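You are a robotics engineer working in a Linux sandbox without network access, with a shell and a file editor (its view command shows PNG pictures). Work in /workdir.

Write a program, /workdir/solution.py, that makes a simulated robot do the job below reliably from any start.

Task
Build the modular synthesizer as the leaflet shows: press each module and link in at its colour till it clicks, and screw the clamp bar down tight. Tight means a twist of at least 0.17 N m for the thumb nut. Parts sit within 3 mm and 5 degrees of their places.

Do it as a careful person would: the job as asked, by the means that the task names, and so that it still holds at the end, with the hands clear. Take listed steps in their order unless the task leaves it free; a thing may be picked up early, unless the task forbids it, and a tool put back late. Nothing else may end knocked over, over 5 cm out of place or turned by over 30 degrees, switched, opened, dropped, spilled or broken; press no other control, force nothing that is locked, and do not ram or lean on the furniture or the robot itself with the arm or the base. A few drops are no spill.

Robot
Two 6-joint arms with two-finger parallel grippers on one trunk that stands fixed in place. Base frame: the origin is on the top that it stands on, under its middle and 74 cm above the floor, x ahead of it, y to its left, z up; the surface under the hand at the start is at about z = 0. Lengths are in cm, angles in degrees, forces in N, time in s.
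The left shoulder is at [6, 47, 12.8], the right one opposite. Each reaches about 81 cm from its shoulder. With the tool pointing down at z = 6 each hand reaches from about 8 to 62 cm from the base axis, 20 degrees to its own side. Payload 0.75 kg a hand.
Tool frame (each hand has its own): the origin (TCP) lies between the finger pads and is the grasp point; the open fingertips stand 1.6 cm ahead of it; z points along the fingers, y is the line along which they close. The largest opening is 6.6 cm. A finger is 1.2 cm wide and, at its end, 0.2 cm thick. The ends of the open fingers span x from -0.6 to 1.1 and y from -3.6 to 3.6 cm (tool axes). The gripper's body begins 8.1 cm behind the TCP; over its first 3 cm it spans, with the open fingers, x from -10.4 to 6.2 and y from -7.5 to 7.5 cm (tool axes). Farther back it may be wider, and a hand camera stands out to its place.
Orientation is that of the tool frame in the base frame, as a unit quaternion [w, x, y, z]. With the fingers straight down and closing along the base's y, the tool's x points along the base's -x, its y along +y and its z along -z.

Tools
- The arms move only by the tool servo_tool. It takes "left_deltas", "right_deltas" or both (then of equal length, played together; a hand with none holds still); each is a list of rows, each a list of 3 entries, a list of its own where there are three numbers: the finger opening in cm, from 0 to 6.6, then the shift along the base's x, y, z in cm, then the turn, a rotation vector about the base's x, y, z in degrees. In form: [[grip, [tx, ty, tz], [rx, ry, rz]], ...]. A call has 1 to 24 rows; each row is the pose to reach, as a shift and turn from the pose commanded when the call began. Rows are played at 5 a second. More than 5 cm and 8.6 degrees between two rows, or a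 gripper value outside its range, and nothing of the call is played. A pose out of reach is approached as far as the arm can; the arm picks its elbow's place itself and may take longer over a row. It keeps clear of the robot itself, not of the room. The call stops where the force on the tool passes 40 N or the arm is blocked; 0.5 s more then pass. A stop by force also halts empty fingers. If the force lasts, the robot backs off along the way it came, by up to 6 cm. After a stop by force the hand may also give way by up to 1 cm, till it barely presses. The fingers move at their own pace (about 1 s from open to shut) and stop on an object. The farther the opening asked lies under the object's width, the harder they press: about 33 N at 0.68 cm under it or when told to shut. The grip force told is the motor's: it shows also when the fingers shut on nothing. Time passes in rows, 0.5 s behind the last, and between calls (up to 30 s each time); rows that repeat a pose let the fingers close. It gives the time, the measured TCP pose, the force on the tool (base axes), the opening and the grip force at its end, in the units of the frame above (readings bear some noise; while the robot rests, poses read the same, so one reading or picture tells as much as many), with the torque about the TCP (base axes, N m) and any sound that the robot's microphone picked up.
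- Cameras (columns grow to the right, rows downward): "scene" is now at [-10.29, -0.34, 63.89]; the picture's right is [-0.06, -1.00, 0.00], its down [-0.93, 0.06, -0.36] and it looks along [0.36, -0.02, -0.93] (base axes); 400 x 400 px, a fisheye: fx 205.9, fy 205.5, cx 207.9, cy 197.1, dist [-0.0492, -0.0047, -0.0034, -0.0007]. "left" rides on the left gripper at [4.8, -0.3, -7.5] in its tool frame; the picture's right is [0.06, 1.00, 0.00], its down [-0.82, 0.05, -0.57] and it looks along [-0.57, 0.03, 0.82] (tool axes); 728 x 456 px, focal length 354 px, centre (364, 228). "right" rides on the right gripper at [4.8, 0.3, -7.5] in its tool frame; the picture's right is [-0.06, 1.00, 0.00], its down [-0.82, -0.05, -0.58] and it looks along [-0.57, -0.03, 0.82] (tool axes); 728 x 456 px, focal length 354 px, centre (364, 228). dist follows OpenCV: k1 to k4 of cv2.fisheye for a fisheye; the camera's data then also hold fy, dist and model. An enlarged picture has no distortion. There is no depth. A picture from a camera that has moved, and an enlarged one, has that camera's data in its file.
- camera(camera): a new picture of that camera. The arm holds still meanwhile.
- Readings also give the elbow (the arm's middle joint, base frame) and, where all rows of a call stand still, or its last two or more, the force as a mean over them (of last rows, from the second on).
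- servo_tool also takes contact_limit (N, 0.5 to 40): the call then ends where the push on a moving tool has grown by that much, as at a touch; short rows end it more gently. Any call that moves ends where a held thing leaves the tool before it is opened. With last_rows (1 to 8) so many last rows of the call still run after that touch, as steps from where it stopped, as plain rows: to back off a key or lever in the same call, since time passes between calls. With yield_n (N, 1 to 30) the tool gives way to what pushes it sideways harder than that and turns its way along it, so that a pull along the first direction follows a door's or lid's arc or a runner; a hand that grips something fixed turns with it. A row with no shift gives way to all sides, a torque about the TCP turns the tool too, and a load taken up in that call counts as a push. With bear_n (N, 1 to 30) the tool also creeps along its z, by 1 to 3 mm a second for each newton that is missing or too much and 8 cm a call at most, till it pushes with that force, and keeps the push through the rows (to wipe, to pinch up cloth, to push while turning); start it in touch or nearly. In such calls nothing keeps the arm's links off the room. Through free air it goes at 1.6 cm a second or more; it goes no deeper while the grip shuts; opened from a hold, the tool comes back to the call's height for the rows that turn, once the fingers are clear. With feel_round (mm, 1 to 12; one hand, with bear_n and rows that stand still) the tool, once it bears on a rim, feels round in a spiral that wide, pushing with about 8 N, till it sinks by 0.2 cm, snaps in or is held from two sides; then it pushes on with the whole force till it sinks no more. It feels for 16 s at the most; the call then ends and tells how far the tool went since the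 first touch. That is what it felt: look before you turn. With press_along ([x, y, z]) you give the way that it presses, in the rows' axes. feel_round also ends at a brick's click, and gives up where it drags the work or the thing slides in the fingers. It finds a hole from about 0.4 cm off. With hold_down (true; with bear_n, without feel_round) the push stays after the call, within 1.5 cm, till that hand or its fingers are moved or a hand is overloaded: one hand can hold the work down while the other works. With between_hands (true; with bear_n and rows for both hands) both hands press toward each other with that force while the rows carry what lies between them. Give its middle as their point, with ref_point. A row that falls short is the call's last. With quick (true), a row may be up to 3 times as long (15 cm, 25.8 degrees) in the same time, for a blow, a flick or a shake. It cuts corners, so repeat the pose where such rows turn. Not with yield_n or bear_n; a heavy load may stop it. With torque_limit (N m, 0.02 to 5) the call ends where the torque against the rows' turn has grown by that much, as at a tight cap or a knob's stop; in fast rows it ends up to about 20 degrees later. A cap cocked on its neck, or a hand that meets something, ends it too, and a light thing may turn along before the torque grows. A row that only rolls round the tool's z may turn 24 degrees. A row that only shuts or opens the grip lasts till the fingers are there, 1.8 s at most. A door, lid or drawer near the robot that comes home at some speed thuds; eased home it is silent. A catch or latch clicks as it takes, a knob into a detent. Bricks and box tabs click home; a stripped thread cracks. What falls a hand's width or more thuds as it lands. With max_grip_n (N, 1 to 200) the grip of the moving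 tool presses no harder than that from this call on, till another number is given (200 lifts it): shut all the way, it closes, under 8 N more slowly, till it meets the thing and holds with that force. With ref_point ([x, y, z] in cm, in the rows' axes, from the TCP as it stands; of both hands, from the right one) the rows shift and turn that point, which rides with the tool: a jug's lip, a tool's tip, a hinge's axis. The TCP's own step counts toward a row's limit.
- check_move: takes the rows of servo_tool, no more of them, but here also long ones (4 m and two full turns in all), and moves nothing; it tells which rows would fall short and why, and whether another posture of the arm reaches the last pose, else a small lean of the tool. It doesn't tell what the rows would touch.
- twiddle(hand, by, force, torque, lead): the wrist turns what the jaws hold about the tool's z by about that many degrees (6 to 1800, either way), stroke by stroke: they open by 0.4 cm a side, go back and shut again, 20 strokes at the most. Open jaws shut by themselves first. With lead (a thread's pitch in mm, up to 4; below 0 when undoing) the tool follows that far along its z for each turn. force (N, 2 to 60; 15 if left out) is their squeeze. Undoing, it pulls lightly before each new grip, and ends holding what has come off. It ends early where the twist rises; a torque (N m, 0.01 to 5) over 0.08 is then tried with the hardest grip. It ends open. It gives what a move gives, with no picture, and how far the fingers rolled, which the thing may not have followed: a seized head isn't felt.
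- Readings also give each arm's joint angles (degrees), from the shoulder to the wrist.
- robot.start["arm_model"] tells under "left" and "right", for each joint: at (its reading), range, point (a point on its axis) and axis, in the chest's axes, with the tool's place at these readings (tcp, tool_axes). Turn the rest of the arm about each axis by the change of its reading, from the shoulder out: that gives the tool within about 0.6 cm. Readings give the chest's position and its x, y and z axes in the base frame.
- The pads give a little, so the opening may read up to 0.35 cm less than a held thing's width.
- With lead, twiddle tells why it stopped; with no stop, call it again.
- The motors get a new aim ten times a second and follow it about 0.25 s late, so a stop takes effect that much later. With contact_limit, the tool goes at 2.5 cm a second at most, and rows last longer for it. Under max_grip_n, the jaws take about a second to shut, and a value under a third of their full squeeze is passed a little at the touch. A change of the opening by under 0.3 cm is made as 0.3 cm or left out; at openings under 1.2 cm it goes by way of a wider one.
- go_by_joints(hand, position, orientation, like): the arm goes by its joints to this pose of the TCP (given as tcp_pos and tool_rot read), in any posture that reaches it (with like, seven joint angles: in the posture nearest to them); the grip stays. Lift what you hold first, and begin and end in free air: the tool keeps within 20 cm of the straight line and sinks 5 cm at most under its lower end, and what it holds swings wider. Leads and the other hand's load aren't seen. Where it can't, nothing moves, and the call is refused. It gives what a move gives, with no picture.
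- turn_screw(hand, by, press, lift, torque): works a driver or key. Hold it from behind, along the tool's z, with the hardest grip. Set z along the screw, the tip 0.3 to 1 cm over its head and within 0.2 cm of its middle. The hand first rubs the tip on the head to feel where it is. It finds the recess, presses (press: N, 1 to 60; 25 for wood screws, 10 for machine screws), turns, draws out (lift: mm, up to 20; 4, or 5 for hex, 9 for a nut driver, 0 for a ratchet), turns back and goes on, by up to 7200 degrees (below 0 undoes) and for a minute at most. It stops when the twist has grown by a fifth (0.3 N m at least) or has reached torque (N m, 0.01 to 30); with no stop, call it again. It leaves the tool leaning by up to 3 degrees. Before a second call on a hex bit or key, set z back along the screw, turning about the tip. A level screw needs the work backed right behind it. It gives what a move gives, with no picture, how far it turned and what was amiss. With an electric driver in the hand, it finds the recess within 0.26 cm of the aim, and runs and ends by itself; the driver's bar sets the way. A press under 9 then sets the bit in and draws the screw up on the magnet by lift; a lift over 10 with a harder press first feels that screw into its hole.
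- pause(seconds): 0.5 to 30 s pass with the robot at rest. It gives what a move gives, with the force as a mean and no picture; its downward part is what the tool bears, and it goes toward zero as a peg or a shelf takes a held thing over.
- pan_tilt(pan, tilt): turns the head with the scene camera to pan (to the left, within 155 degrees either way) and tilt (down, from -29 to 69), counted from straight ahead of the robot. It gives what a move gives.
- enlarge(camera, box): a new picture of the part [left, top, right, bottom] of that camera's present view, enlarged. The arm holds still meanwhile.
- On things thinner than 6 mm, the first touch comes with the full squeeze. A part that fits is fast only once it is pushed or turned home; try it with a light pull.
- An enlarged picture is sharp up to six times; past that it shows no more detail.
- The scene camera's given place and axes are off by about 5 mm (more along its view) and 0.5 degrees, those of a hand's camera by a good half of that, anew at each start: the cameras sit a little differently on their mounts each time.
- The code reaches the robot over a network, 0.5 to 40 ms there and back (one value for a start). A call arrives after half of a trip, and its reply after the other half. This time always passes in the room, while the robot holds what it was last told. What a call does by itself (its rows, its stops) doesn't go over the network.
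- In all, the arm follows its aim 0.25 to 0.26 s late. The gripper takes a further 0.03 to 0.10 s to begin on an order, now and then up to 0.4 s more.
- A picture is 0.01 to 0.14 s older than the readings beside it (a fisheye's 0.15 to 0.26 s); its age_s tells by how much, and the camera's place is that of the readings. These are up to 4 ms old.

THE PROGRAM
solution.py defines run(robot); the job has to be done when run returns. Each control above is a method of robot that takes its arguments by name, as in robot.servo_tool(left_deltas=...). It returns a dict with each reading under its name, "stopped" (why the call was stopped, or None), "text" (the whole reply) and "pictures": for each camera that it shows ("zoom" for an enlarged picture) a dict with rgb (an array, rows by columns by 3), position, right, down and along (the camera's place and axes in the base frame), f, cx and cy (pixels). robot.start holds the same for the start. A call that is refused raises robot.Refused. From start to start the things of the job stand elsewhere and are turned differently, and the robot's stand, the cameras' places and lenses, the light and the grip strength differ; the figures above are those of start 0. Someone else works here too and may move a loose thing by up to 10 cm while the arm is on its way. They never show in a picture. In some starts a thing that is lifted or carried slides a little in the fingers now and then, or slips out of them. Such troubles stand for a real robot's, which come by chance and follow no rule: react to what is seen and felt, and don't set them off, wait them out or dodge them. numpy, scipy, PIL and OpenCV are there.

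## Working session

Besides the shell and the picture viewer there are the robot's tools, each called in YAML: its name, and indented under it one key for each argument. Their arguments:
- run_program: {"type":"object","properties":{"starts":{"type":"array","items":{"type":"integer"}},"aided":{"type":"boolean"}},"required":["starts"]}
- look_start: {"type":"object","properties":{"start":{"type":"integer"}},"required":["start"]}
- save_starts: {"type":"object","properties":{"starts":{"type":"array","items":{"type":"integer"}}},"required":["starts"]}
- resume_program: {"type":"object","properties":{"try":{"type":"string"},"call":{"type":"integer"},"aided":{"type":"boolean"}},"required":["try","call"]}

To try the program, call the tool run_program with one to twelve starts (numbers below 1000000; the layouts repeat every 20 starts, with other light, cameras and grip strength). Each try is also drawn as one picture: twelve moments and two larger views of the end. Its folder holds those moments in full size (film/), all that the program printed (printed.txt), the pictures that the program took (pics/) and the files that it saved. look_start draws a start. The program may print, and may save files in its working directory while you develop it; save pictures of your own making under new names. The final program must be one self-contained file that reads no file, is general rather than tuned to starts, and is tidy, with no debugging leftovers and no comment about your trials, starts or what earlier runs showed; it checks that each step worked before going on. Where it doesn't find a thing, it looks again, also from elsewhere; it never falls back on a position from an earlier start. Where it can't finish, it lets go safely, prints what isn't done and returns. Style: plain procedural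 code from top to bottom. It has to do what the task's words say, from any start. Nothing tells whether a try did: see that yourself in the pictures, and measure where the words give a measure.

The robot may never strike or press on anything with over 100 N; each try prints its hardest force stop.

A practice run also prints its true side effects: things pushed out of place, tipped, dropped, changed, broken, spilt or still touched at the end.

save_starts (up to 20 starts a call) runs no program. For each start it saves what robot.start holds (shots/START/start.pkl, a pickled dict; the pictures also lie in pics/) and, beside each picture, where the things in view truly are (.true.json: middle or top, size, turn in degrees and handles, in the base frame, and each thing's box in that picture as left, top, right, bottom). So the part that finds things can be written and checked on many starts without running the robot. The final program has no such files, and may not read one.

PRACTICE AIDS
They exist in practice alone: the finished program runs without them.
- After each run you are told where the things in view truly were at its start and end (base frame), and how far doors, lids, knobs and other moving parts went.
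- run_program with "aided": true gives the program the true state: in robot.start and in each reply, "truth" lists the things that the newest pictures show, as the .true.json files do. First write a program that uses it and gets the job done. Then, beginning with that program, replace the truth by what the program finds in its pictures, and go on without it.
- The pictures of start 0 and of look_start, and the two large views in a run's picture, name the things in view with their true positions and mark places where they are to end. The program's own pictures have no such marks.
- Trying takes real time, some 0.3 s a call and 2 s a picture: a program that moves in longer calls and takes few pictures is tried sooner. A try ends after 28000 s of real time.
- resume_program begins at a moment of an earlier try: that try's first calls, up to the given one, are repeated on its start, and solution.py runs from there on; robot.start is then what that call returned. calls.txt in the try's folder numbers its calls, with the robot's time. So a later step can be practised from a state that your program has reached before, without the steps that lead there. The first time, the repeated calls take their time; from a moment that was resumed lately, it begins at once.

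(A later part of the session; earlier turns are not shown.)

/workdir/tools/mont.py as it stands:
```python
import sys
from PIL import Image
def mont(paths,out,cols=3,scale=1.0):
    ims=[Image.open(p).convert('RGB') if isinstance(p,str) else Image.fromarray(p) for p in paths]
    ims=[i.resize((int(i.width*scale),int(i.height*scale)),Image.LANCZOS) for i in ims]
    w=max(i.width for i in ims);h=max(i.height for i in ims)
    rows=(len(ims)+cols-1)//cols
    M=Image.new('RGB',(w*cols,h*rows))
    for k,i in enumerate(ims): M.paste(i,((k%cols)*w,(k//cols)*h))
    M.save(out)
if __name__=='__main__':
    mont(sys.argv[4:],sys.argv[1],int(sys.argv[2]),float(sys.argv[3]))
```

run_program:
  starts: [126,127,128,129,130,131,132,133,134,135,136,137]

```text
start 126: the program ran to its end; ended at 1783 s after 1444 calls; force stops 0; side effects: none; picture: runs/033_start126/film.png
truly, at the start (base frame, cm): synthesizer case middle [33.3, 2.9, 4.5], turned -90.0 degrees; clamp bar middle [20.8, -17.6, 2.4], turned -90.0 degrees; orange oscillator module middle [27.8, -26.2, 2.9], turned 168.0 degrees; purple filter module middle [34.3, 19.9, 4.1], turned -92.0 degrees; white amplifier module middle [32.6, 31.0, 2.9], turned -82.0 degrees; pink output module middle [31.2, -10.9, 2.9], turned -93.0 degrees; thumb nut middle [14.3, -12.2, 0.8], turned -105.0 degrees; red shorting link middle [19.9, 25.4, 1.7], turned 2.0 degrees; yellow shorting link middle [12.3, 15.3, 0.6], turned -174.0 degrees; blue shorting link middle [8.7, 25.1, 0.6], turned -123.0 degrees; synthesizer kit board middle [30.8, 2.9, 1.0], turned -90.0 degrees; yellow kids t-shirt middle [31.2, 47.7, 2.7], its own corners (two of the hem, then the upper outer ends) [[24.3, 49.2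, 0.1], [37.8, 58.7, 0.7], [38.8, 45.0, 0.2], [31.0, 46.4, 0.1]], the middle of its top edge [37.4, 44.9, 0.6], 20% lying open; synthesizer leaflet middle [53.9, 2.9, 13.3], turned -90.0 degrees
truly, at the end (base frame, cm): synthesizer case middle [33.2, 3.0, 4.5], turned -90.0 degrees; clamp bar middle [38.8, 3.0, 6.1], turned 90.0 degrees; orange oscillator module middle [33.2, 8.5, 4.9], turned -90.0 degrees; purple filter module middle [33.2, 4.8, 4.9], turned -89.0 degrees; white amplifier module middle [33.2, 1.1, 4.9], turned -89.0 degrees; pink output module middle [33.2, -2.6, 4.9], turned -90.0 degrees; thumb nut middle [38.8, 12.0, 7.3], turned -140.0 degrees; thumb nut middle [39.0, -6.0, 7.3], turned 145.0 degrees; red shorting link middle [28.5, 6.6, 6.9], turned 93.0 degrees; yellow shorting link middle [28.5, 2.9, 6.9], turned 89.0 degrees; blue shorting link middle [28.5, -0.8, 6.9], turned 89.0 degrees; yellow kids t-shirt middle [31.1, 47.6, 2.7], its own corners (two of the hem, then the upper outer ends) [[24.3, 49.2, 0.1], [37.8, 58.7, 0.7], [38.8, 45.0, 0.2], [31.0, 46.4, 0.1]], the middle of its top edge [37.4, 44.8, 0.6], 20% lying open
white module: the white module isn't where it was
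left thumb nut: tight at 0.36 N m
right thumb nut: tight at 0.30 N m
All parts are fitted.
! calls 1444 cpu 137

start 127: the program ran to its end; ended at 1576 s after 1321 calls; force stops 0; side effects: none; picture: runs/033_start127/film.png
truly, at the start (base frame, cm): synthesizer case middle [33.3, 2.9, 4.5], turned -90.0 degrees; clamp bar middle [20.8, -17.6, 2.4], turned -90.0 degrees; orange oscillator module middle [32.4, -28.0, 2.9], turned 44.0 degrees; purple filter module middle [34.3, 19.9, 4.1], turned -92.0 degrees; white amplifier module middle [35.9, 27.4, 2.9], turned 81.0 degrees; pink output module middle [34.3, -14.1, 4.1], turned -93.0 degrees; red shorting link middle [7.3, 20.0, 0.6], turned -126.0 degrees; yellow shorting link middle [16.1, 17.9, 0.6], turned 160.0 degrees; blue shorting link middle [4.8, 28.2, 0.6], turned 78.0 degrees; synthesizer kit board middle [30.8, 2.9, 1.0], turned -90.0 degrees; synthesizer leaflet middle [54.2, 1.6, 13.3], turned -89.0 degrees; yellow kids t-shirt middle [31.2, 47.7, 2.7], its own corners (two of the hem, then the upper outer ends) [[24.3, 49.2, 0.1], [37.8, 58.7, 0.7], [38.8, 45.0, 0.2], [31.0, 46.4, 0.1]], the middle of its top edge [37.4, 44.9, 0.6], 20% lying open
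truly, at the end (base frame, cm): synthesizer case middle [32.6, 3.2, 4.5], turned -87.0 degrees; clamp bar middle [38.3, 3.4, 6.1], turned 92.0 degrees; orange oscillator module middle [32.4, 8.8, 4.9], turned -88.0 degrees; purple filter module middle [32.5, 5.1, 4.9], turned -88.0 degrees; white amplifier module middle [32.7, 1.4, 4.9], turned -88.0 degrees; pink output module middle [32.9, -2.3, 4.9], turned -87.0 degrees; thumb nut middle [37.9, 12.5, 7.3], turned 8.0 degrees; thumb nut middle [38.7, -5.5, 7.3], turned 54.0 degrees; red shorting link middle [27.8, 6.7, 6.9], turned 92.0 degrees; yellow shorting link middle [27.9, 3.0, 6.9], turned 91.0 degrees; blue shorting link middle [28.1, -0.7, 6.9], turned 92.0 degrees; yellow kids t-shirt middle [31.2, 47.7, 2.7], its own corners (two of the hem, then the upper outer ends) [[24.3, 49.2, 0.1], [37.8, 58.7, 0.7], [38.8, 45.0, 0.2], [31.0, 46.4, 0.1]], the middle of its top edge [37.4, 44.9, 0.6], 20% lying open
pink module: it has slipped in the fingers
left thumb nut: tight at 0.28 N m
right thumb nut: tight at 0.28 N m
All parts are fitted.
! calls 1321 cpu 105

start 128: the program ran to its end; ended at 1546 s after 1259 calls; force stops 0; side effects: none; picture: runs/033_start128/film.png
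truly, at the start (base frame, cm): synthesizer case middle [33.3, -7.1, 4.5], turned -90.0 degrees; clamp bar middle [20.8, -27.6, 2.4], turned -90.0 degrees; orange oscillator module middle [37.8, -35.9, 2.9], turned 140.0 degrees; purple filter module middle [34.3, 9.9, 4.1], turned -92.0 degrees; white amplifier module middle [37.7, 20.3, 2.9], turned 65.0 degrees; pink output module middle [34.3, -24.1, 4.1], turned -93.0 degrees; red shorting link middle [19.5, 12.0, 1.7], turned 83.0 degrees; yellow shorting link middle [12.0, 6.3, 0.6], turned -108.0 degrees; blue shorting link middle [17.2, 20.7, 1.2], turned 33.0 degrees; synthesizer kit board middle [30.8, -7.1, 1.0], turned -90.0 degrees; synthesizer leaflet middle [53.9, -7.1, 13.3], turned -90.0 degrees; yellow kids t-shirt middle [31.2, 37.7, 2.7], its own corners (two of the hem, then the upper outer ends) [[24.3, 39.2, 0.1], [37.8, 48.7, 0.7], [38.8, 35.0, 0.2], [31.0, 36.4, 0.1]], the middle of its top edge [37.4, 34.9, 0.6], 20% lying open
truly, at the end (base frame, cm): synthesizer case middle [33.1, -7.0, 4.5], turned -89.0 degrees; clamp bar middle [38.8, -6.8, 6.1], turned 91.0 degrees; orange oscillator module middle [33.1, -1.4, 4.9], turned -89.0 degrees; purple filter module middle [33.1, -5.1, 4.9], turned -89.0 degrees; white amplifier module middle [33.2, -8.8, 4.9], turned -89.0 degrees; pink output module middle [33.2, -12.5, 4.9], turned -89.0 degrees; thumb nut middle [39.0, -15.9, 7.3], turned 22.0 degrees; thumb nut middle [38.7, 2.1, 7.3], turned 61.0 degrees; red shorting link middle [28.4, -3.4, 6.9], turned 88.0 degrees; yellow shorting link middle [28.5, -7.1, 6.9], turned 92.0 degrees; blue shorting link middle [28.5, -10.8, 6.9], turned 92.0 degrees; yellow kids t-shirt middle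 [31.2, 37.7, 2.7], its own corners (two of the hem, then the upper outer ends) [[24.3, 39.2, 0.1], [37.8, 48.7, 0.7], [38.8, 35.0, 0.2], [31.0, 36.4, 0.1]], the middle of its top edge [37.4, 34.9, 0.6], 20% lying open
pink module: the pink module isn't where it was
left thumb nut: tight at 0.30 N m
right thumb nut: tight at 0.27 N m
All parts are fitted.
! calls 1259 cpu 95

start 129: the program ran to its end; ended at 1572 s after 1273 calls; force stops 0; side effects: none; picture: runs/033_start129/film.png
truly, at the start (base frame, cm): synthesizer case middle [33.3, -7.1, 4.5], turned -90.0 degrees; clamp bar middle [20.8, -27.6, 2.4], turned -90.0 degrees; orange oscillator module middle [34.3, -35.3, 2.9], turned -136.0 degrees; purple filter module middle [34.3, 9.9, 4.1], turned -92.0 degrees; white amplifier module middle [34.3, 18.4, 4.1], turned -88.0 degrees; pink output module middle [29.8, -24.4, 2.9], turned 73.0 degrees; red shorting link middle [22.1, 10.1, 1.7], turned -81.0 degrees; yellow shorting link middle [6.3, 5.8, 0.6], turned -164.0 degrees; blue shorting link middle [18.8, 23.1, 1.7], turned 145.0 degrees; synthesizer kit board middle [30.8, -7.1, 1.0], turned -90.0 degrees; synthesizer leaflet middle [54.7, 2.9, 13.3], turned -91.0 degrees; yellow kids t-shirt middle [31.2, 37.7, 2.7], its own corners (two of the hem, then the upper outer ends) [[24.3, 39.2, 0.1], [37.8, 48.7, 0.7], [38.8, 35.0, 0.2], [31.0, 36.4, 0.1]], the middle of its top edge [37.4, 34.9, 0.6], 20% lying open
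truly, at the end (base frame, cm): synthesizer case middle [33.2, -7.1, 4.5], turned -90.0 degrees; clamp bar middle [38.9, -7.1, 6.1], turned 90.0 degrees; orange oscillator module middle [33.2, -1.5, 4.9], turned -90.0 degrees; purple filter module middle [33.2, -5.2, 4.9], turned -90.0 degrees; white amplifier module middle [33.2, -8.9, 4.9], turned -90.0 degrees; pink output module middle [33.2, -12.6, 4.9], turned -90.0 degrees; thumb nut middle [38.9, -16.1, 7.3], turned 132.0 degrees; thumb nut middle [38.9, 1.9, 7.3], turned 171.0 degrees; red shorting link middle [28.5, -3.4, 6.9], turned 92.0 degrees; yellow shorting link middle [28.5, -7.1, 6.9], turned 89.0 degrees; blue shorting link middle [28.5, -10.8, 6.9], turned 89.0 degrees; yellow kids t-shirt middle [31.2, 37.7, 2.7], its own corners (two of the hem, then the upper outer ends) [[24.3, 39.2, 0.1], [37.8, 48.7, 0.7], [38.8, 35.0, 0.2], [31.0, 36.4, 0.1]], the middle of its top edge [37.4, 34.9, 0.6], 20% lying open
left thumb nut: tight at 0.29 N m
right thumb nut: tight at 0.27 N m
All parts are fitted.
! calls 1273 cpu 101

start 130: the program ran to its end; ended at 1761 s after 1446 calls; force stops 0; side effects: none; picture: runs/033_start130/film.png
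truly, at the start (base frame, cm): synthesizer case middle [33.3, -2.1, 4.5], turned -90.0 degrees; clamp bar middle [20.8, -22.6, 2.4], turned -90.0 degrees; orange oscillator module middle [40.6, -33.1, 2.9], turned -151.0 degrees; purple filter module middle [35.6, 12.4, 2.9], turned -97.0 degrees; white amplifier module middle [35.9, 28.4, 2.9], turned -81.0 degrees; pink output module middle [34.4, -16.7, 2.9], turned -89.0 degrees; thumb nut middle [12.6, 7.4, 0.8], turned 83.0 degrees; thumb nut middle [11.9, 0.4, 0.8], turned 66.0 degrees; red shorting link middle [19.6, 18.8, 1.7], turned -55.0 degrees; yellow shorting link middle [13.7, 12.9, 0.6], turned 100.0 degrees; blue shorting link middle [14.1, 23.1, 0.6], turned 10.0 degrees; synthesizer kit board middle [30.8, -2.1, 1.0], turned -90.0 degrees; synthesizer leaflet middle [53.9, -2.1, 13.3], turned -90.0 degrees; yellow kids t-shirt middle [31.2, 42.7, 2.7], its own corners (two of the hem, then the upper outer ends) [[24.3, 44.2, 0.1], [37.8, 53.7, 0.7], [38.8, 40.0, 0.2], [31.0, 41.4, 0.1]], the middle of its top edge [37.4, 39.9, 0.6], 20% lying open
truly, at the end (base frame, cm): synthesizer case middle [32.3, -2.3, 4.5], turned -94.0 degrees; clamp bar middle [38.0, -2.7, 6.1], turned 86.0 degrees; orange oscillator module middle [32.7, 3.2, 4.9], turned -94.0 degrees; purple filter module middle [32.4, -0.5, 4.9], turned -94.0 degrees; white amplifier module middle [32.1, -4.1, 4.9], turned -94.0 degrees; pink output module middle [31.8, -7.8, 4.9], turned -95.0 degrees; thumb nut middle [38.6, 6.2, 7.3], turned 52.0 degrees; thumb nut middle [37.3, -11.7, 7.3], turned 94.0 degrees; red shorting link middle [27.8, 1.7, 6.9], turned 85.0 degrees; yellow shorting link middle [27.6, -1.9, 6.9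], turned 84.0 degrees; blue shorting link middle [27.3, -5.6, 6.9], turned 87.0 degrees; yellow kids t-shirt middle [31.2, 42.7, 2.7], its own corners (two of the hem, then the upper outer ends) [[24.3, 44.2, 0.1], [37.8, 53.7, 0.7], [38.8, 40.0, 0.2], [31.0, 41.4, 0.1]], the middle of its top edge [37.4, 39.9, 0.6], 20% lying open
left thumb nut: tight at 0.25 N m
right thumb nut: it doesn't sit right
right thumb nut: tight at 0.24 N m
All parts are fitted.
! calls 1446 cpu 140

start 131: the program ran to its end; ended at 1487 s after 1231 calls; force stops 0; side effects: none; picture: runs/033_start131/film.png
truly, at the start (base frame, cm): synthesizer case middle [33.3, 2.9, 4.5], turned -90.0 degrees; clamp bar middle [20.8, -17.6, 2.4], turned -90.0 degrees; orange oscillator module middle [37.1, -25.1, 2.9], turned -152.0 degrees; purple filter module middle [34.3, 19.9, 4.1], turned -92.0 degrees; white amplifier module middle [34.3, 28.4, 4.1], turned -88.0 degrees; pink output module middle [34.3, -14.1, 4.1], turned -93.0 degrees; thumb nut middle [17.3, -8.4, 1.0], turned -90.0 degrees; blue shorting link middle [9.5, 19.8, 0.6], turned -57.0 degrees; synthesizer kit board middle [30.8, 2.9, 1.0], turned -90.0 degrees; synthesizer leaflet middle [53.9, 2.9, 13.3], turned -90.0 degrees; yellow kids t-shirt middle [31.2, 47.7, 2.7], its own corners (two of the hem, then the upper outer ends) [[24.3, 49.2, 0.1], [37.8, 58.7, 0.7], [38.8, 45.0, 0.2], [31.0, 46.4, 0.1]], the middle of its top edge [37.4, 44.9, 0.6], 20% lying open
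truly, at the end (base frame, cm): synthesizer case middle [33.0, 2.9, 4.5], turned -90.0 degrees; clamp bar middle [38.6, 2.9, 6.1], turned 90.0 degrees; orange oscillator module middle [33.0, 8.5, 4.9], turned -90.0 degrees; purple filter module middle [33.0, 4.8, 4.9], turned -91.0 degrees; white amplifier module middle [33.0, 1.1, 4.9], turned -90.0 degrees; pink output module middle [32.9, -2.6, 4.9], turned -91.0 degrees; thumb nut middle [38.7, 11.9, 7.3], turned 71.0 degrees; thumb nut middle [38.6, -6.1, 7.3], turned -142.0 degrees; red shorting link middle [28.3, 6.6, 6.9], turned 87.0 degrees; yellow shorting link middle [28.3, 2.9, 6.9], turned 89.0 degrees; blue shorting link middle [28.2, -0.8, 6.9], turned 90.0 degrees; yellow kids t-shirt middle [31.2, 47.7, 2.7], its own corners (two of the hem, then the upper outer ends) [[24.3, 49.2, 0.1], [37.8, 58.7, 0.7], [38.8, 45.0, 0.2], [31.0, 46.4, 0.1]], the middle of its top edge [37.4, 44.9, 0.6], 20% lying open
left thumb nut: tight at 0.26 N m
right thumb nut: tight at 0.32 N m
All parts are fitted.
! calls 1231 cpu 98

start 132: the program ran to its end; ended at 1598 s after 1240 calls; force stops 0; side effects: none; picture: runs/033_start132/film.png
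truly, at the start (base frame, cm): synthesizer case middle [33.5, -5.6, 4.5], turned 91.0 degrees; clamp bar middle [20.8, -27.6, 2.4], turned -90.0 degrees; orange oscillator module middle [39.9, -35.9, 2.9], turned -122.0 degrees; purple filter module middle [34.3, 9.9, 4.1], turned -92.0 degrees; white amplifier module middle [36.2, 16.9, 2.9], turned 88.0 degrees; pink output module middle [34.3, -24.1, 4.1], turned -93.0 degrees; thumb nut middle [19.9, -5.5, 1.9], turned -80.0 degrees; thumb nut middle [13.9, -10.0, 0.8], turned -128.0 degrees; red shorting link middle [19.0, 12.3, 1.7], turned 107.0 degrees; yellow shorting link middle [11.7, 7.5, 0.6], turned -88.0 degrees; synthesizer kit board middle [30.8, -7.1, 1.0], turned -90.0 degrees; synthesizer leaflet middle [53.9, -7.1, 13.3], turned -90.0 degrees; yellow kids t-shirt middle [31.2, 37.7, 2.7], its own corners (two of the hem, then the upper outer ends) [[24.3, 39.2, 0.1], [37.8, 48.7, 0.7], [38.8, 35.0, 0.2], [31.0, 36.4, 0.1]], the middle of its top edge [37.4, 34.9, 0.6], 20% lying open
truly, at the end (base frame, cm): synthesizer case middle [33.0, -5.9, 4.5], turned 92.0 degrees; clamp bar middle [27.3, -6.0, 6.1], turned -89.0 degrees; orange oscillator module middle [33.2, -11.5, 4.9], turned 92.0 degrees; purple filter module middle [33.1, -7.8, 4.9], turned 92.0 degrees; white amplifier module middle [33.0, -4.1, 4.9], turned 92.0 degrees; pink output module middle [32.9, -0.4, 4.9], turned 91.0 degrees; thumb nut middle [27.1, 2.9, 7.3], turned 27.0 degrees; thumb nut middle [27.6, -15.1, 7.3], turned 88.0 degrees; red shorting link middle [37.8, -9.5, 6.9], turned 93.0 degrees; blue shorting link middle [37.6, -2.1, 6.9], turned 93.0 degrees; yellow kids t-shirt middle [31.2, 37.7, 2.7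], its own corners (two of the hem, then the upper outer ends) [[24.3, 39.2, 0.1], [37.8, 48.7, 0.7], [38.8, 35.0, 0.2], [31.0, 36.4, 0.1]], the middle of its top edge [37.4, 34.9, 0.6], 20% lying open
left thumb nut: tight at 0.31 N m
right thumb nut: tight at 0.26 N m
All parts are fitted.
! calls 1240 cpu 95

start 133: the program ran to its end; ended at 1667 s after 1362 calls; force stops 0; side effects: none; picture: runs/033_start133/film.png
truly, at the start (base frame, cm): synthesizer case middle [32.7, 5.3, 4.5], turned 94.0 degrees; clamp bar middle [20.8, -17.6, 2.4], turned -90.0 degrees; orange oscillator module middle [33.1, -24.7, 2.9], turned -120.0 degrees; purple filter module middle [34.3, 19.9, 4.1], turned -92.0 degrees; white amplifier module middle [34.3, 28.4, 4.1], turned -88.0 degrees; pink output module middle [34.3, -14.1, 4.1], turned -93.0 degrees; red shorting link middle [16.0, 21.6, 0.6], turned 11.0 degrees; yellow shorting link middle [22.3, 16.9, 2.4], turned -90.0 degrees; blue shorting link middle [24.4, 29.1, 1.7], turned 100.0 degrees; synthesizer kit board middle [30.8, 2.9, 1.0], turned -90.0 degrees; yellow kids t-shirt middle [31.2, 47.7, 2.7], its own corners (two of the hem, then the upper outer ends) [[24.3, 49.2, 0.1], [37.8, 58.7, 0.7], [38.8, 45.0, 0.2], [31.0, 46.4, 0.1]], the middle of its top edge [37.4, 44.9, 0.6], 20% lying open; synthesizer leaflet middle [54.8, 0.4, 13.3], turned -90.0 degrees
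truly, at the end (base frame, cm): synthesizer case middle [32.6, 5.3, 4.5], turned 94.0 degrees; clamp bar middle [26.8, 4.8, 6.1], turned -86.0 degrees; orange oscillator module middle [32.9, -0.3, 4.9], turned 94.0 degrees; purple filter module middle [32.7, 3.4, 4.9], turned 94.0 degrees; white amplifier module middle [32.4, 7.1, 4.9], turned 94.0 degrees; pink output module middle [32.2, 10.8, 4.9], turned 94.0 degrees; thumb nut middle [27.5, -4.1, 7.3], turned 167.0 degrees; thumb nut middle [26.3, 13.9, 7.3], turned -65.0 degrees; red shorting link middle [37.5, 1.9, 6.9], turned 95.0 degrees; yellow shorting link middle [37.3, 5.6, 6.9], turned -83.0 degrees; blue shorting link middle [37.0, 9.3, 6.9], turned 92.0 degrees; yellow kids t-shirt middle [31.2, 47.7, 2.7], its own corners (two of the hem, then the upper outer ends) [[24.3, 49.2, 0.1], [37.8, 58.7, 0.7], [38.8, 45.0, 0.2], [31.0, 46.4, 0.1]], the middle of its top edge [37.4, 44.9, 0.6], 20% lying open
orange module: it has slipped in the fingers
purple module: it has slipped in the fingers
left thumb nut: tight at 0.25 N m
right thumb nut: tight at 0.27 N m
yellow link: a finger has met it
All parts are fitted.
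! calls 1362 cpu 103

start 134: the program ran to its end; ended at 1384 s after 1161 calls; force stops 0; side effects: none; picture: runs/033_start134/film.png
truly, at the start (base frame, cm): synthesizer case middle [33.3, 2.9, 4.5], turned -90.0 degrees; clamp bar middle [20.8, -17.6, 2.4], turned -90.0 degrees; orange oscillator module middle [35.5, -30.3, 2.6], turned -90.0 degrees; purple filter module middle [34.3, 19.9, 4.1], turned -92.0 degrees; white amplifier module middle [34.3, 28.4, 4.1], turned -88.0 degrees; pink output module middle [30.6, -17.7, 2.9], turned 15.0 degrees; thumb nut middle [21.5, -3.5, 1.9], turned -31.0 degrees; thumb nut middle [15.2, 8.0, 0.8], turned -100.0 degrees; red shorting link middle [24.6, 22.6, 1.7], turned -154.0 degrees; yellow shorting link middle [22.3, 16.9, 2.4], turned -90.0 degrees; blue shorting link middle [20.6, 32.6, 1.7], turned -59.0 degrees; synthesizer kit board middle [30.8, 2.9, 1.0], turned -90.0 degrees; synthesizer leaflet middle [53.9, 2.9, 13.3], turned -90.0 degrees; yellow kids t-shirt middle [31.2, 47.7, 2.7], its own corners (two of the hem, then the upper outer ends) [[24.3, 49.2, 0.1], [37.8, 58.7, 0.7], [38.8, 45.0, 0.2], [31.0, 46.4, 0.1]], the middle of its top edge [37.4, 44.9, 0.6], 20% lying open
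truly, at the end (base frame, cm): synthesizer case middle [33.2, 3.0, 4.5], turned -89.0 degrees; clamp bar middle [38.8, 3.0, 6.1], turned -89.0 degrees; orange oscillator module middle [33.2, 8.5, 4.9], turned -89.0 degrees; purple filter module middle [33.2, 4.8, 4.9], turned -89.0 degrees; white amplifier module middle [33.3, 1.1, 4.9], turned -89.0 degrees; pink output module middle [33.3, -2.6, 4.9], turned -89.0 degrees; thumb nut middle [39.0, -5.9, 7.3], turned 173.0 degrees; thumb nut middle [38.8, 12.1, 7.3], turned -7.0 degrees; red shorting link middle [28.5, 6.6, 6.9], turned 88.0 degrees; yellow shorting link middle [28.6, 2.9, 6.9], turned -90.0 degrees; blue shorting link middle [28.6, -0.8, 6.9], turned 91.0 degrees; yellow kids t-shirt middle [31.2, 47.7, 2.7], its own corners (two of the hem, then the upper outer ends) [[24.3, 49.2, 0.1], [37.8, 58.7, 0.7], [38.8, 45.0, 0.2], [31.0, 46.4, 0.1]], the middle of its top edge [37.4, 44.9, 0.6], 20% lying open
left thumb nut: tight at 0.28 N m
right thumb nut: tight at 0.30 N m
All parts are fitted.
! calls 1161 cpu 90

start 135: the program ran to its end; ended at 1419 s after 1178 calls; force stops 0; side effects: none; picture: runs/033_start135/film.png
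truly, at the start (base frame, cm): synthesizer case middle [33.3, 2.9, 4.5], turned -90.0 degrees; clamp bar middle [20.8, -17.6, 2.4], turned -90.0 degrees; orange oscillator module middle [26.1, -27.4, 2.9], turned -174.0 degrees; purple filter module middle [34.3, 19.9, 4.1], turned -92.0 degrees; white amplifier module middle [34.3, 28.4, 4.1], turned -88.0 degrees; pink output module middle [34.3, -14.1, 4.1], turned -93.0 degrees; thumb nut middle [24.4, -15.2, 1.9], turned 66.0 degrees; red shorting link middle [11.2, 20.7, 0.6], turned 140.0 degrees; yellow shorting link middle [22.3, 16.9, 2.4], turned -90.0 degrees; blue shorting link middle [15.8, 34.7, 0.6], turned 122.0 degrees; synthesizer kit board middle [30.8, 2.9, 1.0], turned -90.0 degrees; synthesizer leaflet middle [54.3, 0.7, 13.3], turned -89.0 degrees; yellow kids t-shirt middle [31.2, 47.7, 2.7], its own corners (two of the hem, then the upper outer ends) [[24.3, 49.2, 0.1], [37.8, 58.7, 0.7], [38.8, 45.0, 0.2], [31.0, 46.4, 0.1]], the middle of its top edge [37.4, 44.9, 0.6], 20% lying open
truly, at the end (base frame, cm): synthesizer case middle [33.1, 3.0, 4.5], turned -89.0 degrees; clamp bar middle [38.7, 3.0, 6.1], turned 91.0 degrees; orange oscillator module middle [33.1, 8.5, 4.9], turned -89.0 degrees; purple filter module middle [33.1, 4.8, 4.9], turned -89.0 degrees; white amplifier module middle [33.1, 1.1, 4.9], turned -89.0 degrees; pink output module middle [33.2, -2.6, 4.9], turned -89.0 degrees; thumb nut middle [38.9, -6.0, 7.3], turned -33.0 degrees; thumb nut middle [38.7, 12.0, 7.3], turned 171.0 degrees; red shorting link middle [28.4, 6.6, 6.9], turned 90.0 degrees; yellow shorting link middle [28.4, 2.9, 6.9], turned -90.0 degrees; blue shorting link middle [28.5, -0.8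, 6.9], turned 88.0 degrees; yellow kids t-shirt middle [31.2, 47.7, 2.7], its own corners (two of the hem, then the upper outer ends) [[24.3, 49.2, 0.1], [37.8, 58.7, 0.7], [38.8, 45.0, 0.2], [31.0, 46.4, 0.1]], the middle of its top edge [37.4, 44.9, 0.6], 20% lying open
left thumb nut: tight at 0.30 N m
right thumb nut: tight at 0.26 N m
All parts are fitted.
! calls 1178 cpu 90

start 136: the program ran to its end; ended at 1488 s after 1193 calls; force stops 0; side effects: none; picture: runs/033_start136/film.png
truly, at the start (base frame, cm): synthesizer case middle [33.3, -7.1, 4.5], turned -90.0 degrees; clamp bar middle [20.8, -27.6, 2.4], turned -90.0 degrees; orange oscillator module middle [38.6, -37.2, 2.9], turned 8.0 degrees; purple filter module middle [34.3, 9.9, 4.1], turned -92.0 degrees; white amplifier module middle [34.3, 18.4, 4.1], turned -88.0 degrees; pink output module middle [27.3, -28.3, 2.9], turned 11.0 degrees; thumb nut middle [19.0, -13.8, 1.9], turned -62.0 degrees; red shorting link middle [19.3, 12.2, 1.7], turned 85.0 degrees; blue shorting link middle [12.3, 21.2, 0.6], turned -33.0 degrees; synthesizer kit board middle [30.8, -7.1, 1.0], turned -90.0 degrees; synthesizer leaflet middle [54.6, -6.5, 13.3], turned -91.0 degrees; yellow kids t-shirt middle [31.2, 37.7, 2.7], its own corners (two of the hem, then the upper outer ends) [[24.3, 39.2, 0.1], [37.8, 48.7, 0.7], [38.8, 35.0, 0.2], [31.0, 36.4, 0.1]], the middle of its top edge [37.4, 34.9, 0.6], 20% lying open
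truly, at the end (base frame, cm): synthesizer case middle [33.1, -7.0, 4.5], turned -90.0 degrees; clamp bar middle [38.8, -7.0, 6.1], turned -90.0 degrees; orange oscillator module middle [33.1, -1.5, 4.9], turned -90.0 degrees; purple filter module middle [33.1, -5.2, 4.9], turned -90.0 degrees; white amplifier module middle [33.1, -8.9, 4.9], turned -90.0 degrees; pink output module middle [33.1, -12.6, 4.9], turned -89.0 degrees; thumb nut middle [38.8, 2.0, 7.3], turned 14.0 degrees; thumb nut middle [38.8, -16.0, 7.3], turned 129.0 degrees; red shorting link middle [28.4, -3.3, 6.9], turned 90.0 degrees; yellow shorting link middle [28.4, -7.1, 6.9], turned 92.0 degrees; blue shorting link middle [28.4, -10.8, 6.9], turned 88.0 degrees; yellow kids t-shirt middle [31.2, 37.7, 2.7], its own corners (two of the hem, then the upper outer ends) [[24.3, 39.2, 0.1], [37.8, 48.7, 0.7], [38.8, 35.0, 0.2], [31.0, 36.4, 0.1]], the middle of its top edge [37.4, 34.9, 0.6], 20% lying open
left thumb nut: tight at 0.26 N m
right thumb nut: tight at 0.26 N m
All parts are fitted.
! calls 1193 cpu 96

start 137: the program ran to its end; ended at 1533 s after 1240 calls; force stops 0; side effects: none; picture: runs/033_start137/film.png
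truly, at the start (base frame, cm): synthesizer case middle [33.3, -7.1, 4.5], turned -90.0 degrees; clamp bar middle [20.8, -27.6, 2.4], turned -90.0 degrees; orange oscillator module middle [36.6, -37.6, 2.9], turned 21.0 degrees; purple filter module middle [34.3, 9.9, 4.1], turned -92.0 degrees; white amplifier module middle [34.3, 18.4, 4.1], turned -88.0 degrees; pink output module middle [35.6, -21.8, 2.9], turned 97.0 degrees; thumb nut middle [11.5, -11.1, 0.8], turned -108.0 degrees; red shorting link middle [14.7, 9.5, 0.6], turned -74.0 degrees; blue shorting link middle [20.6, 22.1, 1.7], turned 157.0 degrees; synthesizer kit board middle [30.8, -7.1, 1.0], turned -90.0 degrees; synthesizer leaflet middle [53.9, -7.1, 13.3], turned -90.0 degrees; yellow kids t-shirt middle [31.2, 37.7, 2.7], its own corners (two of the hem, then the upper outer ends) [[24.3, 39.2, 0.1], [37.8, 48.7, 0.7], [38.8, 35.0, 0.2], [31.0, 36.4, 0.1]], the middle of its top edge [37.4, 34.9, 0.6], 20% lying open
truly, at the end (base frame, cm): synthesizer case middle [33.2, -7.0, 4.5], turned -89.0 degrees; clamp bar middle [38.9, -6.8, 6.1], turned 91.0 degrees; orange oscillator module middle [33.1, -1.4, 4.9], turned -89.0 degrees; purple filter module middle [33.2, -5.1, 4.9], turned -89.0 degrees; white amplifier module middle [33.2, -8.8, 4.9], turned -89.0 degrees; pink output module middle [33.3, -12.5, 4.9], turned -89.0 degrees; thumb nut middle [39.1, -15.9, 7.3], turned 83.0 degrees; thumb nut middle [38.8, 2.1, 7.3], turned -24.0 degrees; red shorting link middle [28.5, -3.4, 6.9], turned 91.0 degrees; yellow shorting link middle [28.5, -7.1, 6.9], turned -89.0 degrees; blue shorting link middle [28.6, -10.8, 6.9], turned 89.0 degrees; yellow kids t-shirt middle [31.2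, 37.7, 2.7], its own corners (two of the hem, then the upper outer ends) [[24.3, 39.2, 0.1], [37.8, 48.7, 0.7], [38.8, 35.0, 0.2], [31.0, 36.4, 0.1]], the middle of its top edge [37.4, 34.9, 0.6], 20% lying open
left thumb nut: tight at 0.30 N m
right thumb nut: tight at 0.29 N m
All parts are fitted.
! calls 1240 cpu 87
```

```bash
cd /workdir; grep -h LOOKSIN runs/033_*/log.txt | sed 's/^\[[0-9]* [0-9]*s\] *//' | awk '{print}' | sort -k1,1 | cut -c1-120 | awk '{print}' | sort -t' ' -k5,6 | head -90
```

```text
LOOKSIN blue link True 0.00 d2 tilt 0 [-0.05  0.01 -0.11] 26/1.00/0.95 case 600/0.60
LOOKSIN yellow link True 0.00 d3 tilt 0 [-0.06  0.01 -0.14] 28/1.00/0.75 case 554/0.69
LOOKSIN yellow link True 0.01 d1 tilt 1 [-0.09 -0.    0.17] 26/0.77/0.72 case 196/0.81
LOOKSIN blue link True 0.01 d2 tilt 0 [-0.03 -0.01 -0.2 ] 36/0.72/0.73 case 370/0.49
LOOKSIN yellow link True 0.01 d3 tilt 1 [-0.02 -0.   -0.27] 30/0.97/0.75 case 532/0.69
LOOKSIN red link True 0.01 d4 tilt 0 [-0.04 -0.   -0.29] 30/0.97/0.91 case 444/0.67
LOOKSIN blue link True 0.02 d0 tilt 1 [ 0.03  0.02 -0.1 ] 26/1.00/0.75 case 483/0.57
LOOKSIN blue link True 0.02 d1 tilt 0 [-0.02  0.01 -0.09] 29/0.79/0.73 case 209/0.51
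LOOKSIN blue link True 0.02 d3 tilt 0 [-0.1   0.01 -0.25] 23/0.91/0.93 case 623/0.71
LOOKSIN red link True 0.02 d3 tilt 0 [-0.01 -0.02 -0.27] 28/0.79/0.81 case 231/0.60
LOOKSIN yellow link True 0.02 d3 tilt 0 [ 0.02  0.08 -0.17] 32/1.00/0.96 case 256/0.69
LOOKSIN yellow link True 0.02 d3 tilt 1 [-0.04  0.02 -0.17] 27/0.96/0.82 case 537/0.64
LOOKSIN yellow link True 0.02 d4 tilt 0 [-0.06  0.02 -0.2 ] 37/0.97/0.85 case 449/0.71
LOOKSIN yellow link True 0.02 d4 tilt 0 [-0.06 -0.01 -0.14] 28/0.96/0.82 case 497/0.61
LOOKSIN red link True 0.03 d0 tilt 0 [-0.03 -0.03  0.04] 27/0.93/0.97 case 675/0.66
LOOKSIN red link True 0.03 d1 tilt 0 [ 0.   -0.04 -0.12] 28/0.89/0.93 case 487/0.64
LOOKSIN blue link True 0.03 d2 tilt 0 [-0.07 -0.02 -0.22] 40/0.97/0.96 case 743/0.62
LOOKSIN blue link True 0.03 d2 tilt 1 [ 0.   -0.01 -0.18] 43/0.93/0.93 case 727/0.65
LOOKSIN red link True 0.03 d2 tilt 0 [-0.03 -0.02 -0.17] 28/0.89/0.92 case 503/0.64
LOOKSIN blue link True 0.03 d3 tilt 0 [-0.06  0.02 -0.29] 32/0.91/0.97 case 622/0.60
LOOKSIN red link True 0.03 d3 tilt 0 [-0.07 -0.03 -0.16] 29/0.90/0.85 case 217/0.67
LOOKSIN yellow link True 0.03 d3 tilt 1 [ 0.02  0.16 -0.15] 7/1.00/0.96 case 370/0.65
LOOKSIN blue link True 0.04 d1 tilt 0 [-0.04 -0.04 -0.07] 26/1.00/0.97 case 481/0.52
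LOOKSIN red link True 0.04 d2 tilt 0 [-0.04 -0.04 -0.08] 30/0.87/0.92 case 522/0.64
LOOKSIN yellow link True 0.04 d2 tilt 1 [-0.02  0.05 -0.08] 27/0.96/0.80 case 578/0.70
LOOKSIN blue link True 0.04 d3 tilt 0 [-0.04  0.03 -0.22] 25/1.00/0.72 case 431/0.61
LOOKSIN yellow link True 0.04 d3 tilt 0 [-0.03 -0.04 -0.18] 30/0.93/0.77 case 503/0.69
LOOKSIN blue link True 0.05 d0 tilt 1 [-0.12 -0.03 -0.02] 42/0.83/0.90 case 563/0.60
LOOKSIN yellow link True 0.05 d0 tilt 1 [ 0.05 -0.    0.  ] 29/1.00/0.97 case 270/0.66
LOOKSIN red link True 0.06 d2 tilt 1 [-0.02 -0.06 -0.2 ] 29/0.83/0.89 case 447/0.72
LOOKSIN red link True 0.07 d0 tilt 2 [-0.08 -0.06  0.17] 24/0.96/0.95 case 600/0.63
LOOKSIN yellow link True 0.08 d0 tilt 1 [-0.05  0.14 -0.18] 33/0.88/0.73 case 302/0.62
LOOKSIN red link True 0.08 d2 tilt 0 [-0.03  0.08 -0.11] 26/0.96/0.91 case 496/0.68
LOOKSIN blue link True 0.10 d0 tilt 0 [-0.   -0.1   0.04] 30/1.00/0.77 case 443/0.61
LOOKSIN red link True 0.10 d0 tilt 1 [-0.02 -0.08  0.15] 28/1.00/0.99 case 637/0.69
LOOKSIN red link True 0.12 d0 tilt 0 [ 0.02 -0.07  0.23] 28/0.96/0.93 case 528/0.63
LOOKSIN left thumb nut True 0.01 d1 tilt 0 [ 0.01 -0.01 -0.1 ] 44/0.80/0.84 case 229/0.58
LOOKSIN right thumb nut True 0.01 d1 tilt 0 [ 0.05  0.03 -0.  ] 49/1.00/0.90 case 279/0.76
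LOOKSIN right thumb nut True 0.01 d1 tilt 2 [0.09 0.02 0.07] 47/0.79/0.82 case 291/0.64
LOOKSIN left thumb nut True 0.02 d1 tilt 1 [-0.01 -0.01 -0.11] 50/0.74/0.85 case 166/0.52
LOOKSIN right thumb nut True 0.03 d1 tilt 1 [0.03 0.04 0.02] 51/0.80/0.87 case 125/0.75
LOOKSIN right thumb nut True 0.03 d2 tilt 1 [ 0.08  0.   -0.03] 47/0.85/0.79 case 313/0.65
LOOKSIN right thumb nut True 0.03 d2 tilt 1 [ 0.1   0.03 -0.04] 49/0.88/0.92 case 306/0.67
LOOKSIN left thumb nut True 0.04 d0 tilt 0 [ 0.03  0.01 -0.02] 49/0.67/0.84 case 211/0.44
LOOKSIN left thumb nut True 0.04 d1 tilt 1 [-0.    0.04 -0.07] 50/0.82/0.86 case 218/0.58
LOOKSIN left thumb nut True 0.05 d1 tilt 1 [-0.03 -0.04 -0.11] 51/0.76/0.85 case 206/0.51
LOOKSIN right thumb nut True 0.05 d3 tilt 1 [ 0.12  0.03 -0.06] 50/0.98/0.87 case 274/0.58
LOOKSIN left thumb nut True 0.06 d2 tilt 1 [-0.03  0.06 -0.1 ] 46/0.70/0.85 case 227/0.57
LOOKSIN right thumb nut True 0.07 d2 tilt 1 [ 0.11  0.01 -0.08] 48/0.92/0.95 case 296/0.64
LOOKSIN right thumb nut True 0.07 d3 tilt 0 [ 0.14  0.01 -0.1 ] 49/0.98/0.95 case 259/0.58
LOOKSIN left thumb nut True 0.08 d1 tilt 1 [-0.03  0.08 -0.08] 47/0.74/0.85 case 235/0.50
LOOKSIN left thumb nut True 0.08 d2 tilt 1 [ 0.09  0.01 -0.12] 49/0.82/0.90 case 192/0.36
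LOOKSIN right thumb nut True 0.08 d2 tilt 2 [ 0.07 -0.06 -0.16] 49/0.76/0.78 case 274/0.56
LOOKSIN left thumb nut True 0.09 d0 tilt 1 [-0.08  0.13  0.21] 46/0.72/0.86 case 176/0.52
LOOKSIN left thumb nut True 0.09 d3 tilt 1 [ 0.11 -0.03 -0.13] 49/0.90/0.90 case 186/0.52
LOOKSIN right thumb nut True 0.10 d0 tilt 0 [ 0.12 -0.06  0.14] 46/0.93/0.84 case 203/0.59
LOOKSIN right thumb nut True 0.11 d1 tilt 0 [ 0.12 -0.05  0.05] 45/0.89/0.92 case 346/0.64
LOOKSIN right thumb nut True 0.12 d0 tilt 1 [-0.04  0.02  0.19] 48/0.94/0.94 case 339/0.35
LOOKSIN left thumb nut True 0.27 d4 tilt 2 [0.42 0.05 0.04] 49/0.80/0.81 case 138/0.50
LOOKSIN left thumb nut True 0.28 d4 tilt 1 [ 0.42  0.04 -0.05] 48/0.73/0.82 case 123/0.50
```

```bash
cd /workdir && python3 /tmp/raw.py link 033; python3 /tmp/raw.py nut 033; grep -n "STROKE\|MISHAP\|confirm\|in_seat\|recover" runs/033_start130/log.txt | tail -42 | cut -c1-190
```

```text
033_start126 yellow 0.35 raw 0.52/0.55 F8/-0 | 0.34 raw 0.51/0.52 F9/4 | -0.17 raw 0.00/0.00 F3/3
033_start128 red 0.16 raw 0.34/0.29 F6/0 | 0.48 raw 0.65/0.65 F8/1 | -0.13 raw 0.00/0.00 F3/4
033_start129 blue 0.23 raw 0.34/0.36 F6/1 | -0.05 raw 0.00/0.00 F3/2
033_start129 red 0.38 raw 0.25/0.24 F7/2 | 0.29 raw 0.00/0.00 F8/5
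033_start131 blue 0.23 raw 0.16/0.13 F4/-1 | 0.36 raw 0.26/0.27 F8/3 | 0.06 raw 0.00/0.00 F8/2
033_start132 yellow 0.20 raw 0.04/-0.07 F8/0 | 0.15 raw 0.00/0.00 F6/0
033_start133 yellow 0.29 raw 0.43/0.40 F10/3 | -0.11 raw 0.00/0.00 F5/4
033_start134 blue 0.21 raw 0.06/0.20 F9/1 | 0.15 raw 0.00/0.00 F8/2
033_start135 yellow 0.15 raw 0.41/0.42 F11/1 | -0.22 raw 0.00/0.00 F4/3
033_start126 right 0.60 raw 0.73/0.73 F12/1 | 0.62 raw 0.76/0.77 F11/-4 | -0.13 raw 0.00/0.00 F9/-2
033_start127 left 0.69 raw 0.76/0.72 F9/0 | 0.68 raw 0.75/0.75 F10/1 | -0.05 raw 0.00/0.00 F11/4
033_start128 left 0.64 raw 0.71/0.97 F11/-4 | -0.07 raw 0.00/0.00 F5/1
033_start129 left 0.70 raw 0.75/0.74 F9/-4 | 0.70 raw 0.75/0.75 F11/-3 | -0.07 raw 0.00/0.00 F4/-4
033_start132 left 0.80 raw 0.71/0.72 F8/3 | 0.12 raw 0.00/0.00 F13/4
033_start134 right 0.40 raw 0.57/0.30 F10/-4 | -0.18 raw 0.00/0.00 F7/3
247:[663 825s]     STROKE 911 0.02 idle 0.14  w 2.33 grip 24.1 case [33.22 -1.74] -90.1
249:[680 847s]     STROKE 1090 0.01 idle 0.14  w 2.33 grip 23.3 case [33.17 -1.7 ] -89.8
251:[697 869s]     STROKE 1270 0.03 idle 0.14  w 2.33 grip 24.2 case [33.15 -1.69] -89.9
254:[716 892s]     STROKE 1450 0.03 idle 0.14  w 2.33 grip 24.4 case [33.13 -1.68] -89.6
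256:[733 914s]     STROKE 1630 0.02 idle 0.14  w 2.33 grip 24.2 case [33.14 -1.68] -89.5
258:[750 936s]     STROKE 1810 0.02 idle 0.14  w 2.33 grip 23.5 case [33.12 -1.65] -89.4
261:[769 958s]     STROKE 1990 0.02 idle 0.14  w 2.33 grip 24.6 case [33.09 -1.64] -89.3
264:[792 986s]     STROKE 2170 0.18 idle 0.14 [0.11 0.15 0.15 0.21 0.21 0.42] w 2.36 grip 23.9 case [33.04 -1.61] -88.9
267:[806 1002s]     STROKE 2196 0.25 idle 0.14 [0.21 0.21 0.42 0.3  0.39 0.39] w 2.34 grip 24.2 case [33.06 -1.59] -88.9
268:[808 1004s]     confirm  left left thumb nut
295:[863 1075s]   STROKE 192 0.02 idle 0.1  w 2.34 grip 24.4 case [32.91 -1.55] -88.5
301:[888 1106s]     STROKE 382 0.04 idle 0.11  w 2.4 grip 24.1 case [32.78 -1.5 ] -88.2
303:[906 1129s]     STROKE 571 0.04 idle 0.12  w 2.34 grip 24.4 case [32.79 -1.52] -88.2
305:[924 1153s]     STROKE 761 0.02 idle 0.12  w 2.35 grip 23.9 case [32.79 -1.51] -88.1
307:[942 1176s]     STROKE 952 0.01 idle 0.12  w 2.4 grip 24.0 case [32.78 -1.52] -88.2
310:[962 1200s]     STROKE 1142 0.05 idle 0.12  w 2.34 grip 24.1 case [32.8  -1.53] -88.2
313:[985 1228s]     STROKE 1332 0.05 idle 0.12  w 2.33 grip 23.3 case [32.8  -1.52] -88.1
315:[1005 1252s]     STROKE 1521 0.06 idle 0.12  w 2.34 grip 24.3 case [32.81 -1.52] -88.1
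317:[1023 1276s]     STROKE 1711 0.04 idle 0.12  w 2.34 grip 24.3 case [32.84 -1.51] -87.9
319:[1041 1300s]     STROKE 1901 0.02 idle 0.12  w 2.34 grip 24.0 case [32.87 -1.49] -87.9
322:[1064 1327s]     STROKE 2091 0.03 idle 0.12  w 2.4 grip 24.0 case [32.88 -1.5 ] -87.8
325:[1086 1354s]     STROKE 2281 0.04 idle 0.12  w 2.34 grip 24.1 case [32.87 -1.51] -87.9
328:[1103 1374s]     STROKE 2355 0.24 idle 0.12 [0.36 0.35 0.29 0.2  0.16 0.29] w 2.24 grip 24.3 case [32.88 -1.5 ] -87.8
330:[1112 1384s]     STROKE 2385 0.12 idle 0.12 [0.16 0.29 0.26 0.12 0.32 0.15] w 2.16 grip 24.4 case [32.87 -1.5 ] -87.8
333:[1124 1395s]     STROKE 2415 0.16 idle 0.12 [0.32 0.15 0.27 0.3  0.27 0.22] w 2.2 grip 23.8 case [32.82 -1.53] -88.2
336:[1135 1405s]     STROKE 2445 0.16 idle 0.12 [0.27 0.22 0.21 0.36 0.11 0.16] w 2.22 grip 23.9 case [32.76 -1.58] -88.7
339:[1149 1417s]     STROKE 2487 0.2 idle 0.12 [0.32 0.32 0.24 0.2  0.18 0.13] w 2.13 grip 23.8 case [32.67 -1.63] -89.1
340:[1152 1421s]     confirm  right right thumb nut
342:[1153 1421s]       MISHAP it doesn't sit right
343:[1153 1421s]     MISHAP it doesn't sit right
345:[1153 1421s]   recover 
347:[1163 1431s]   in_seat  right thumb nut
355:[1181 1456s]     STROKE 2541 0.06 idle 0.12  w 1.84 grip 24.2 case [32.61 -1.74] -91.0
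358:[1197 1470s]     STROKE 2583 0.21 idle 0.12 [0.18 0.22 0.32 0.34 0.11 0.06] w 2.19 grip 24.3 case [32.46 -1.8 ] -91.6
360:[1204 1478s]     STROKE 2619 0.06 idle 0.12  w 1.74 grip 24.5 case [32.46 -1.8 ] -91.6
362:[1210 1485s]     STROKE 2637 0.06 idle 0.12  w 1.98 grip 23.7 case [32.46 -1.8 ] -91.6
365:[1227 1500s]     STROKE 2683 0.23 idle 0.12 [0.34 0.16 0.25 0.23 0.35 0.26] w 2.24 grip 23.8 case [32.22 -1.96] -93.7
368:[1247 1518s]     STROKE 2729 0.24 idle 0.12 [0.35 0.15 0.16 0.26 0.33 0.23] w 2.24 grip 24.1 case [32.15 -2.  ] -94.4
369:[1249 1520s]     confirm  right right thumb nut
401:[1318 1608s]     confirm  right blue link
430:[1374 1675s]     confirm  left yellow link
459:[1442 1752s]     confirm  left red link
```

```bash
cd /workdir && sed -n '326,346p' runs/033_start130/log.txt | cut -c1-220; ls runs/033_start132/L*.jpg | tail -1; python3 tools/mont.py view/a.png 2 1.0 $(ls runs/033_start132/L*.jpg | tail -1) runs/033_start130/L1153.jpg $(ls runs/033_start130/L11[0-4]*.jpg | tail -2)
```

```text
[1091 1362s]     look right err [-1.35 -0.53  0.41  3.36 -0.79 -1.05 -0.6   0.03  0.01] | case 321/0.36; right thumb nut 81/0.72
[1093 1364s]     look right err [-1.34 -0.54  0.41  3.37 -0.8  -1.05 -0.61  0.02  0.01] | case 323/0.42; right thumb nut 81/0.78
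[1103 1374s]     STROKE 2355 0.24 idle 0.12 [0.36 0.35 0.29 0.2  0.16 0.29] w 2.24 grip 24.3 case [32.88 -1.5 ] -87.8
[1106 1378s]     look right err [-1.35 -0.53  0.42  3.37 -0.79 -1.04 -0.6   0.01  0.  ] | case 321/0.39; right thumb nut 80/0.76
[1112 1384s]     STROKE 2385 0.12 idle 0.12 [0.16 0.29 0.26 0.12 0.32 0.15] w 2.16 grip 24.4 case [32.87 -1.5 ] -87.8
[1115 1387s]     look right err [-1.35 -0.53  0.42  3.36 -0.79 -1.08 -0.59  0.02  0.  ] | case 320/0.39; right thumb nut 79/0.86
[1118 1389s]     look right err [-1.35 -0.54  0.41  3.36 -0.84 -1.08 -0.6   0.01  0.  ] | case 317/0.38; right thumb nut 81/0.83
[1124 1395s]     STROKE 2415 0.16 idle 0.12 [0.32 0.15 0.27 0.3  0.27 0.22] w 2.2 grip 23.8 case [32.82 -1.53] -88.2
[1127 1398s]     look right err [-1.35 -0.52  0.42  3.37 -0.81 -1.1  -0.58  0.02  0.  ] | case 315/0.38; right thumb nut 80/0.82
[1129 1399s]     look right err [-1.34 -0.53  0.42  3.35 -0.77 -1.09 -0.59  0.02  0.01] | case 322/0.38; right thumb nut 82/0.84
[1135 1405s]     STROKE 2445 0.16 idle 0.12 [0.27 0.22 0.21 0.36 0.11 0.16] w 2.22 grip 23.9 case [32.76 -1.58] -88.7
[1138 1408s]     look right err [-1.34 -0.52  0.4   3.33 -0.76 -1.13 -0.57  0.04  0.01] | case 317/0.39; right thumb nut 81/0.85
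[1140 1409s]     look right err [-1.33 -0.53  0.4   3.28 -0.75 -1.13 -0.57  0.04  0.01] | case 326/0.42; right thumb nut 78/0.85
[1149 1417s]     STROKE 2487 0.2 idle 0.12 [0.32 0.32 0.24 0.2  0.18 0.13] w 2.13 grip 23.8 case [32.67 -1.63] -89.1
[1152 1421s]     confirm  right right thumb nut
[1153 1421s]       look right err [-1.31 -0.52  0.4   3.17 -0.79 -1.16 -0.56  0.06  0.03] | case 342/0.40; right thumb nut 66/0.83
[1153 1421s]       MISHAP it doesn't sit right
[1153 1421s]     MISHAP it doesn't sit right
[1153 1421s]   right thumb nut: it doesn't sit right
[1153 1421s]   recover 
[1153 1421s]     survey 
runs/033_start132/L1237.jpg
```

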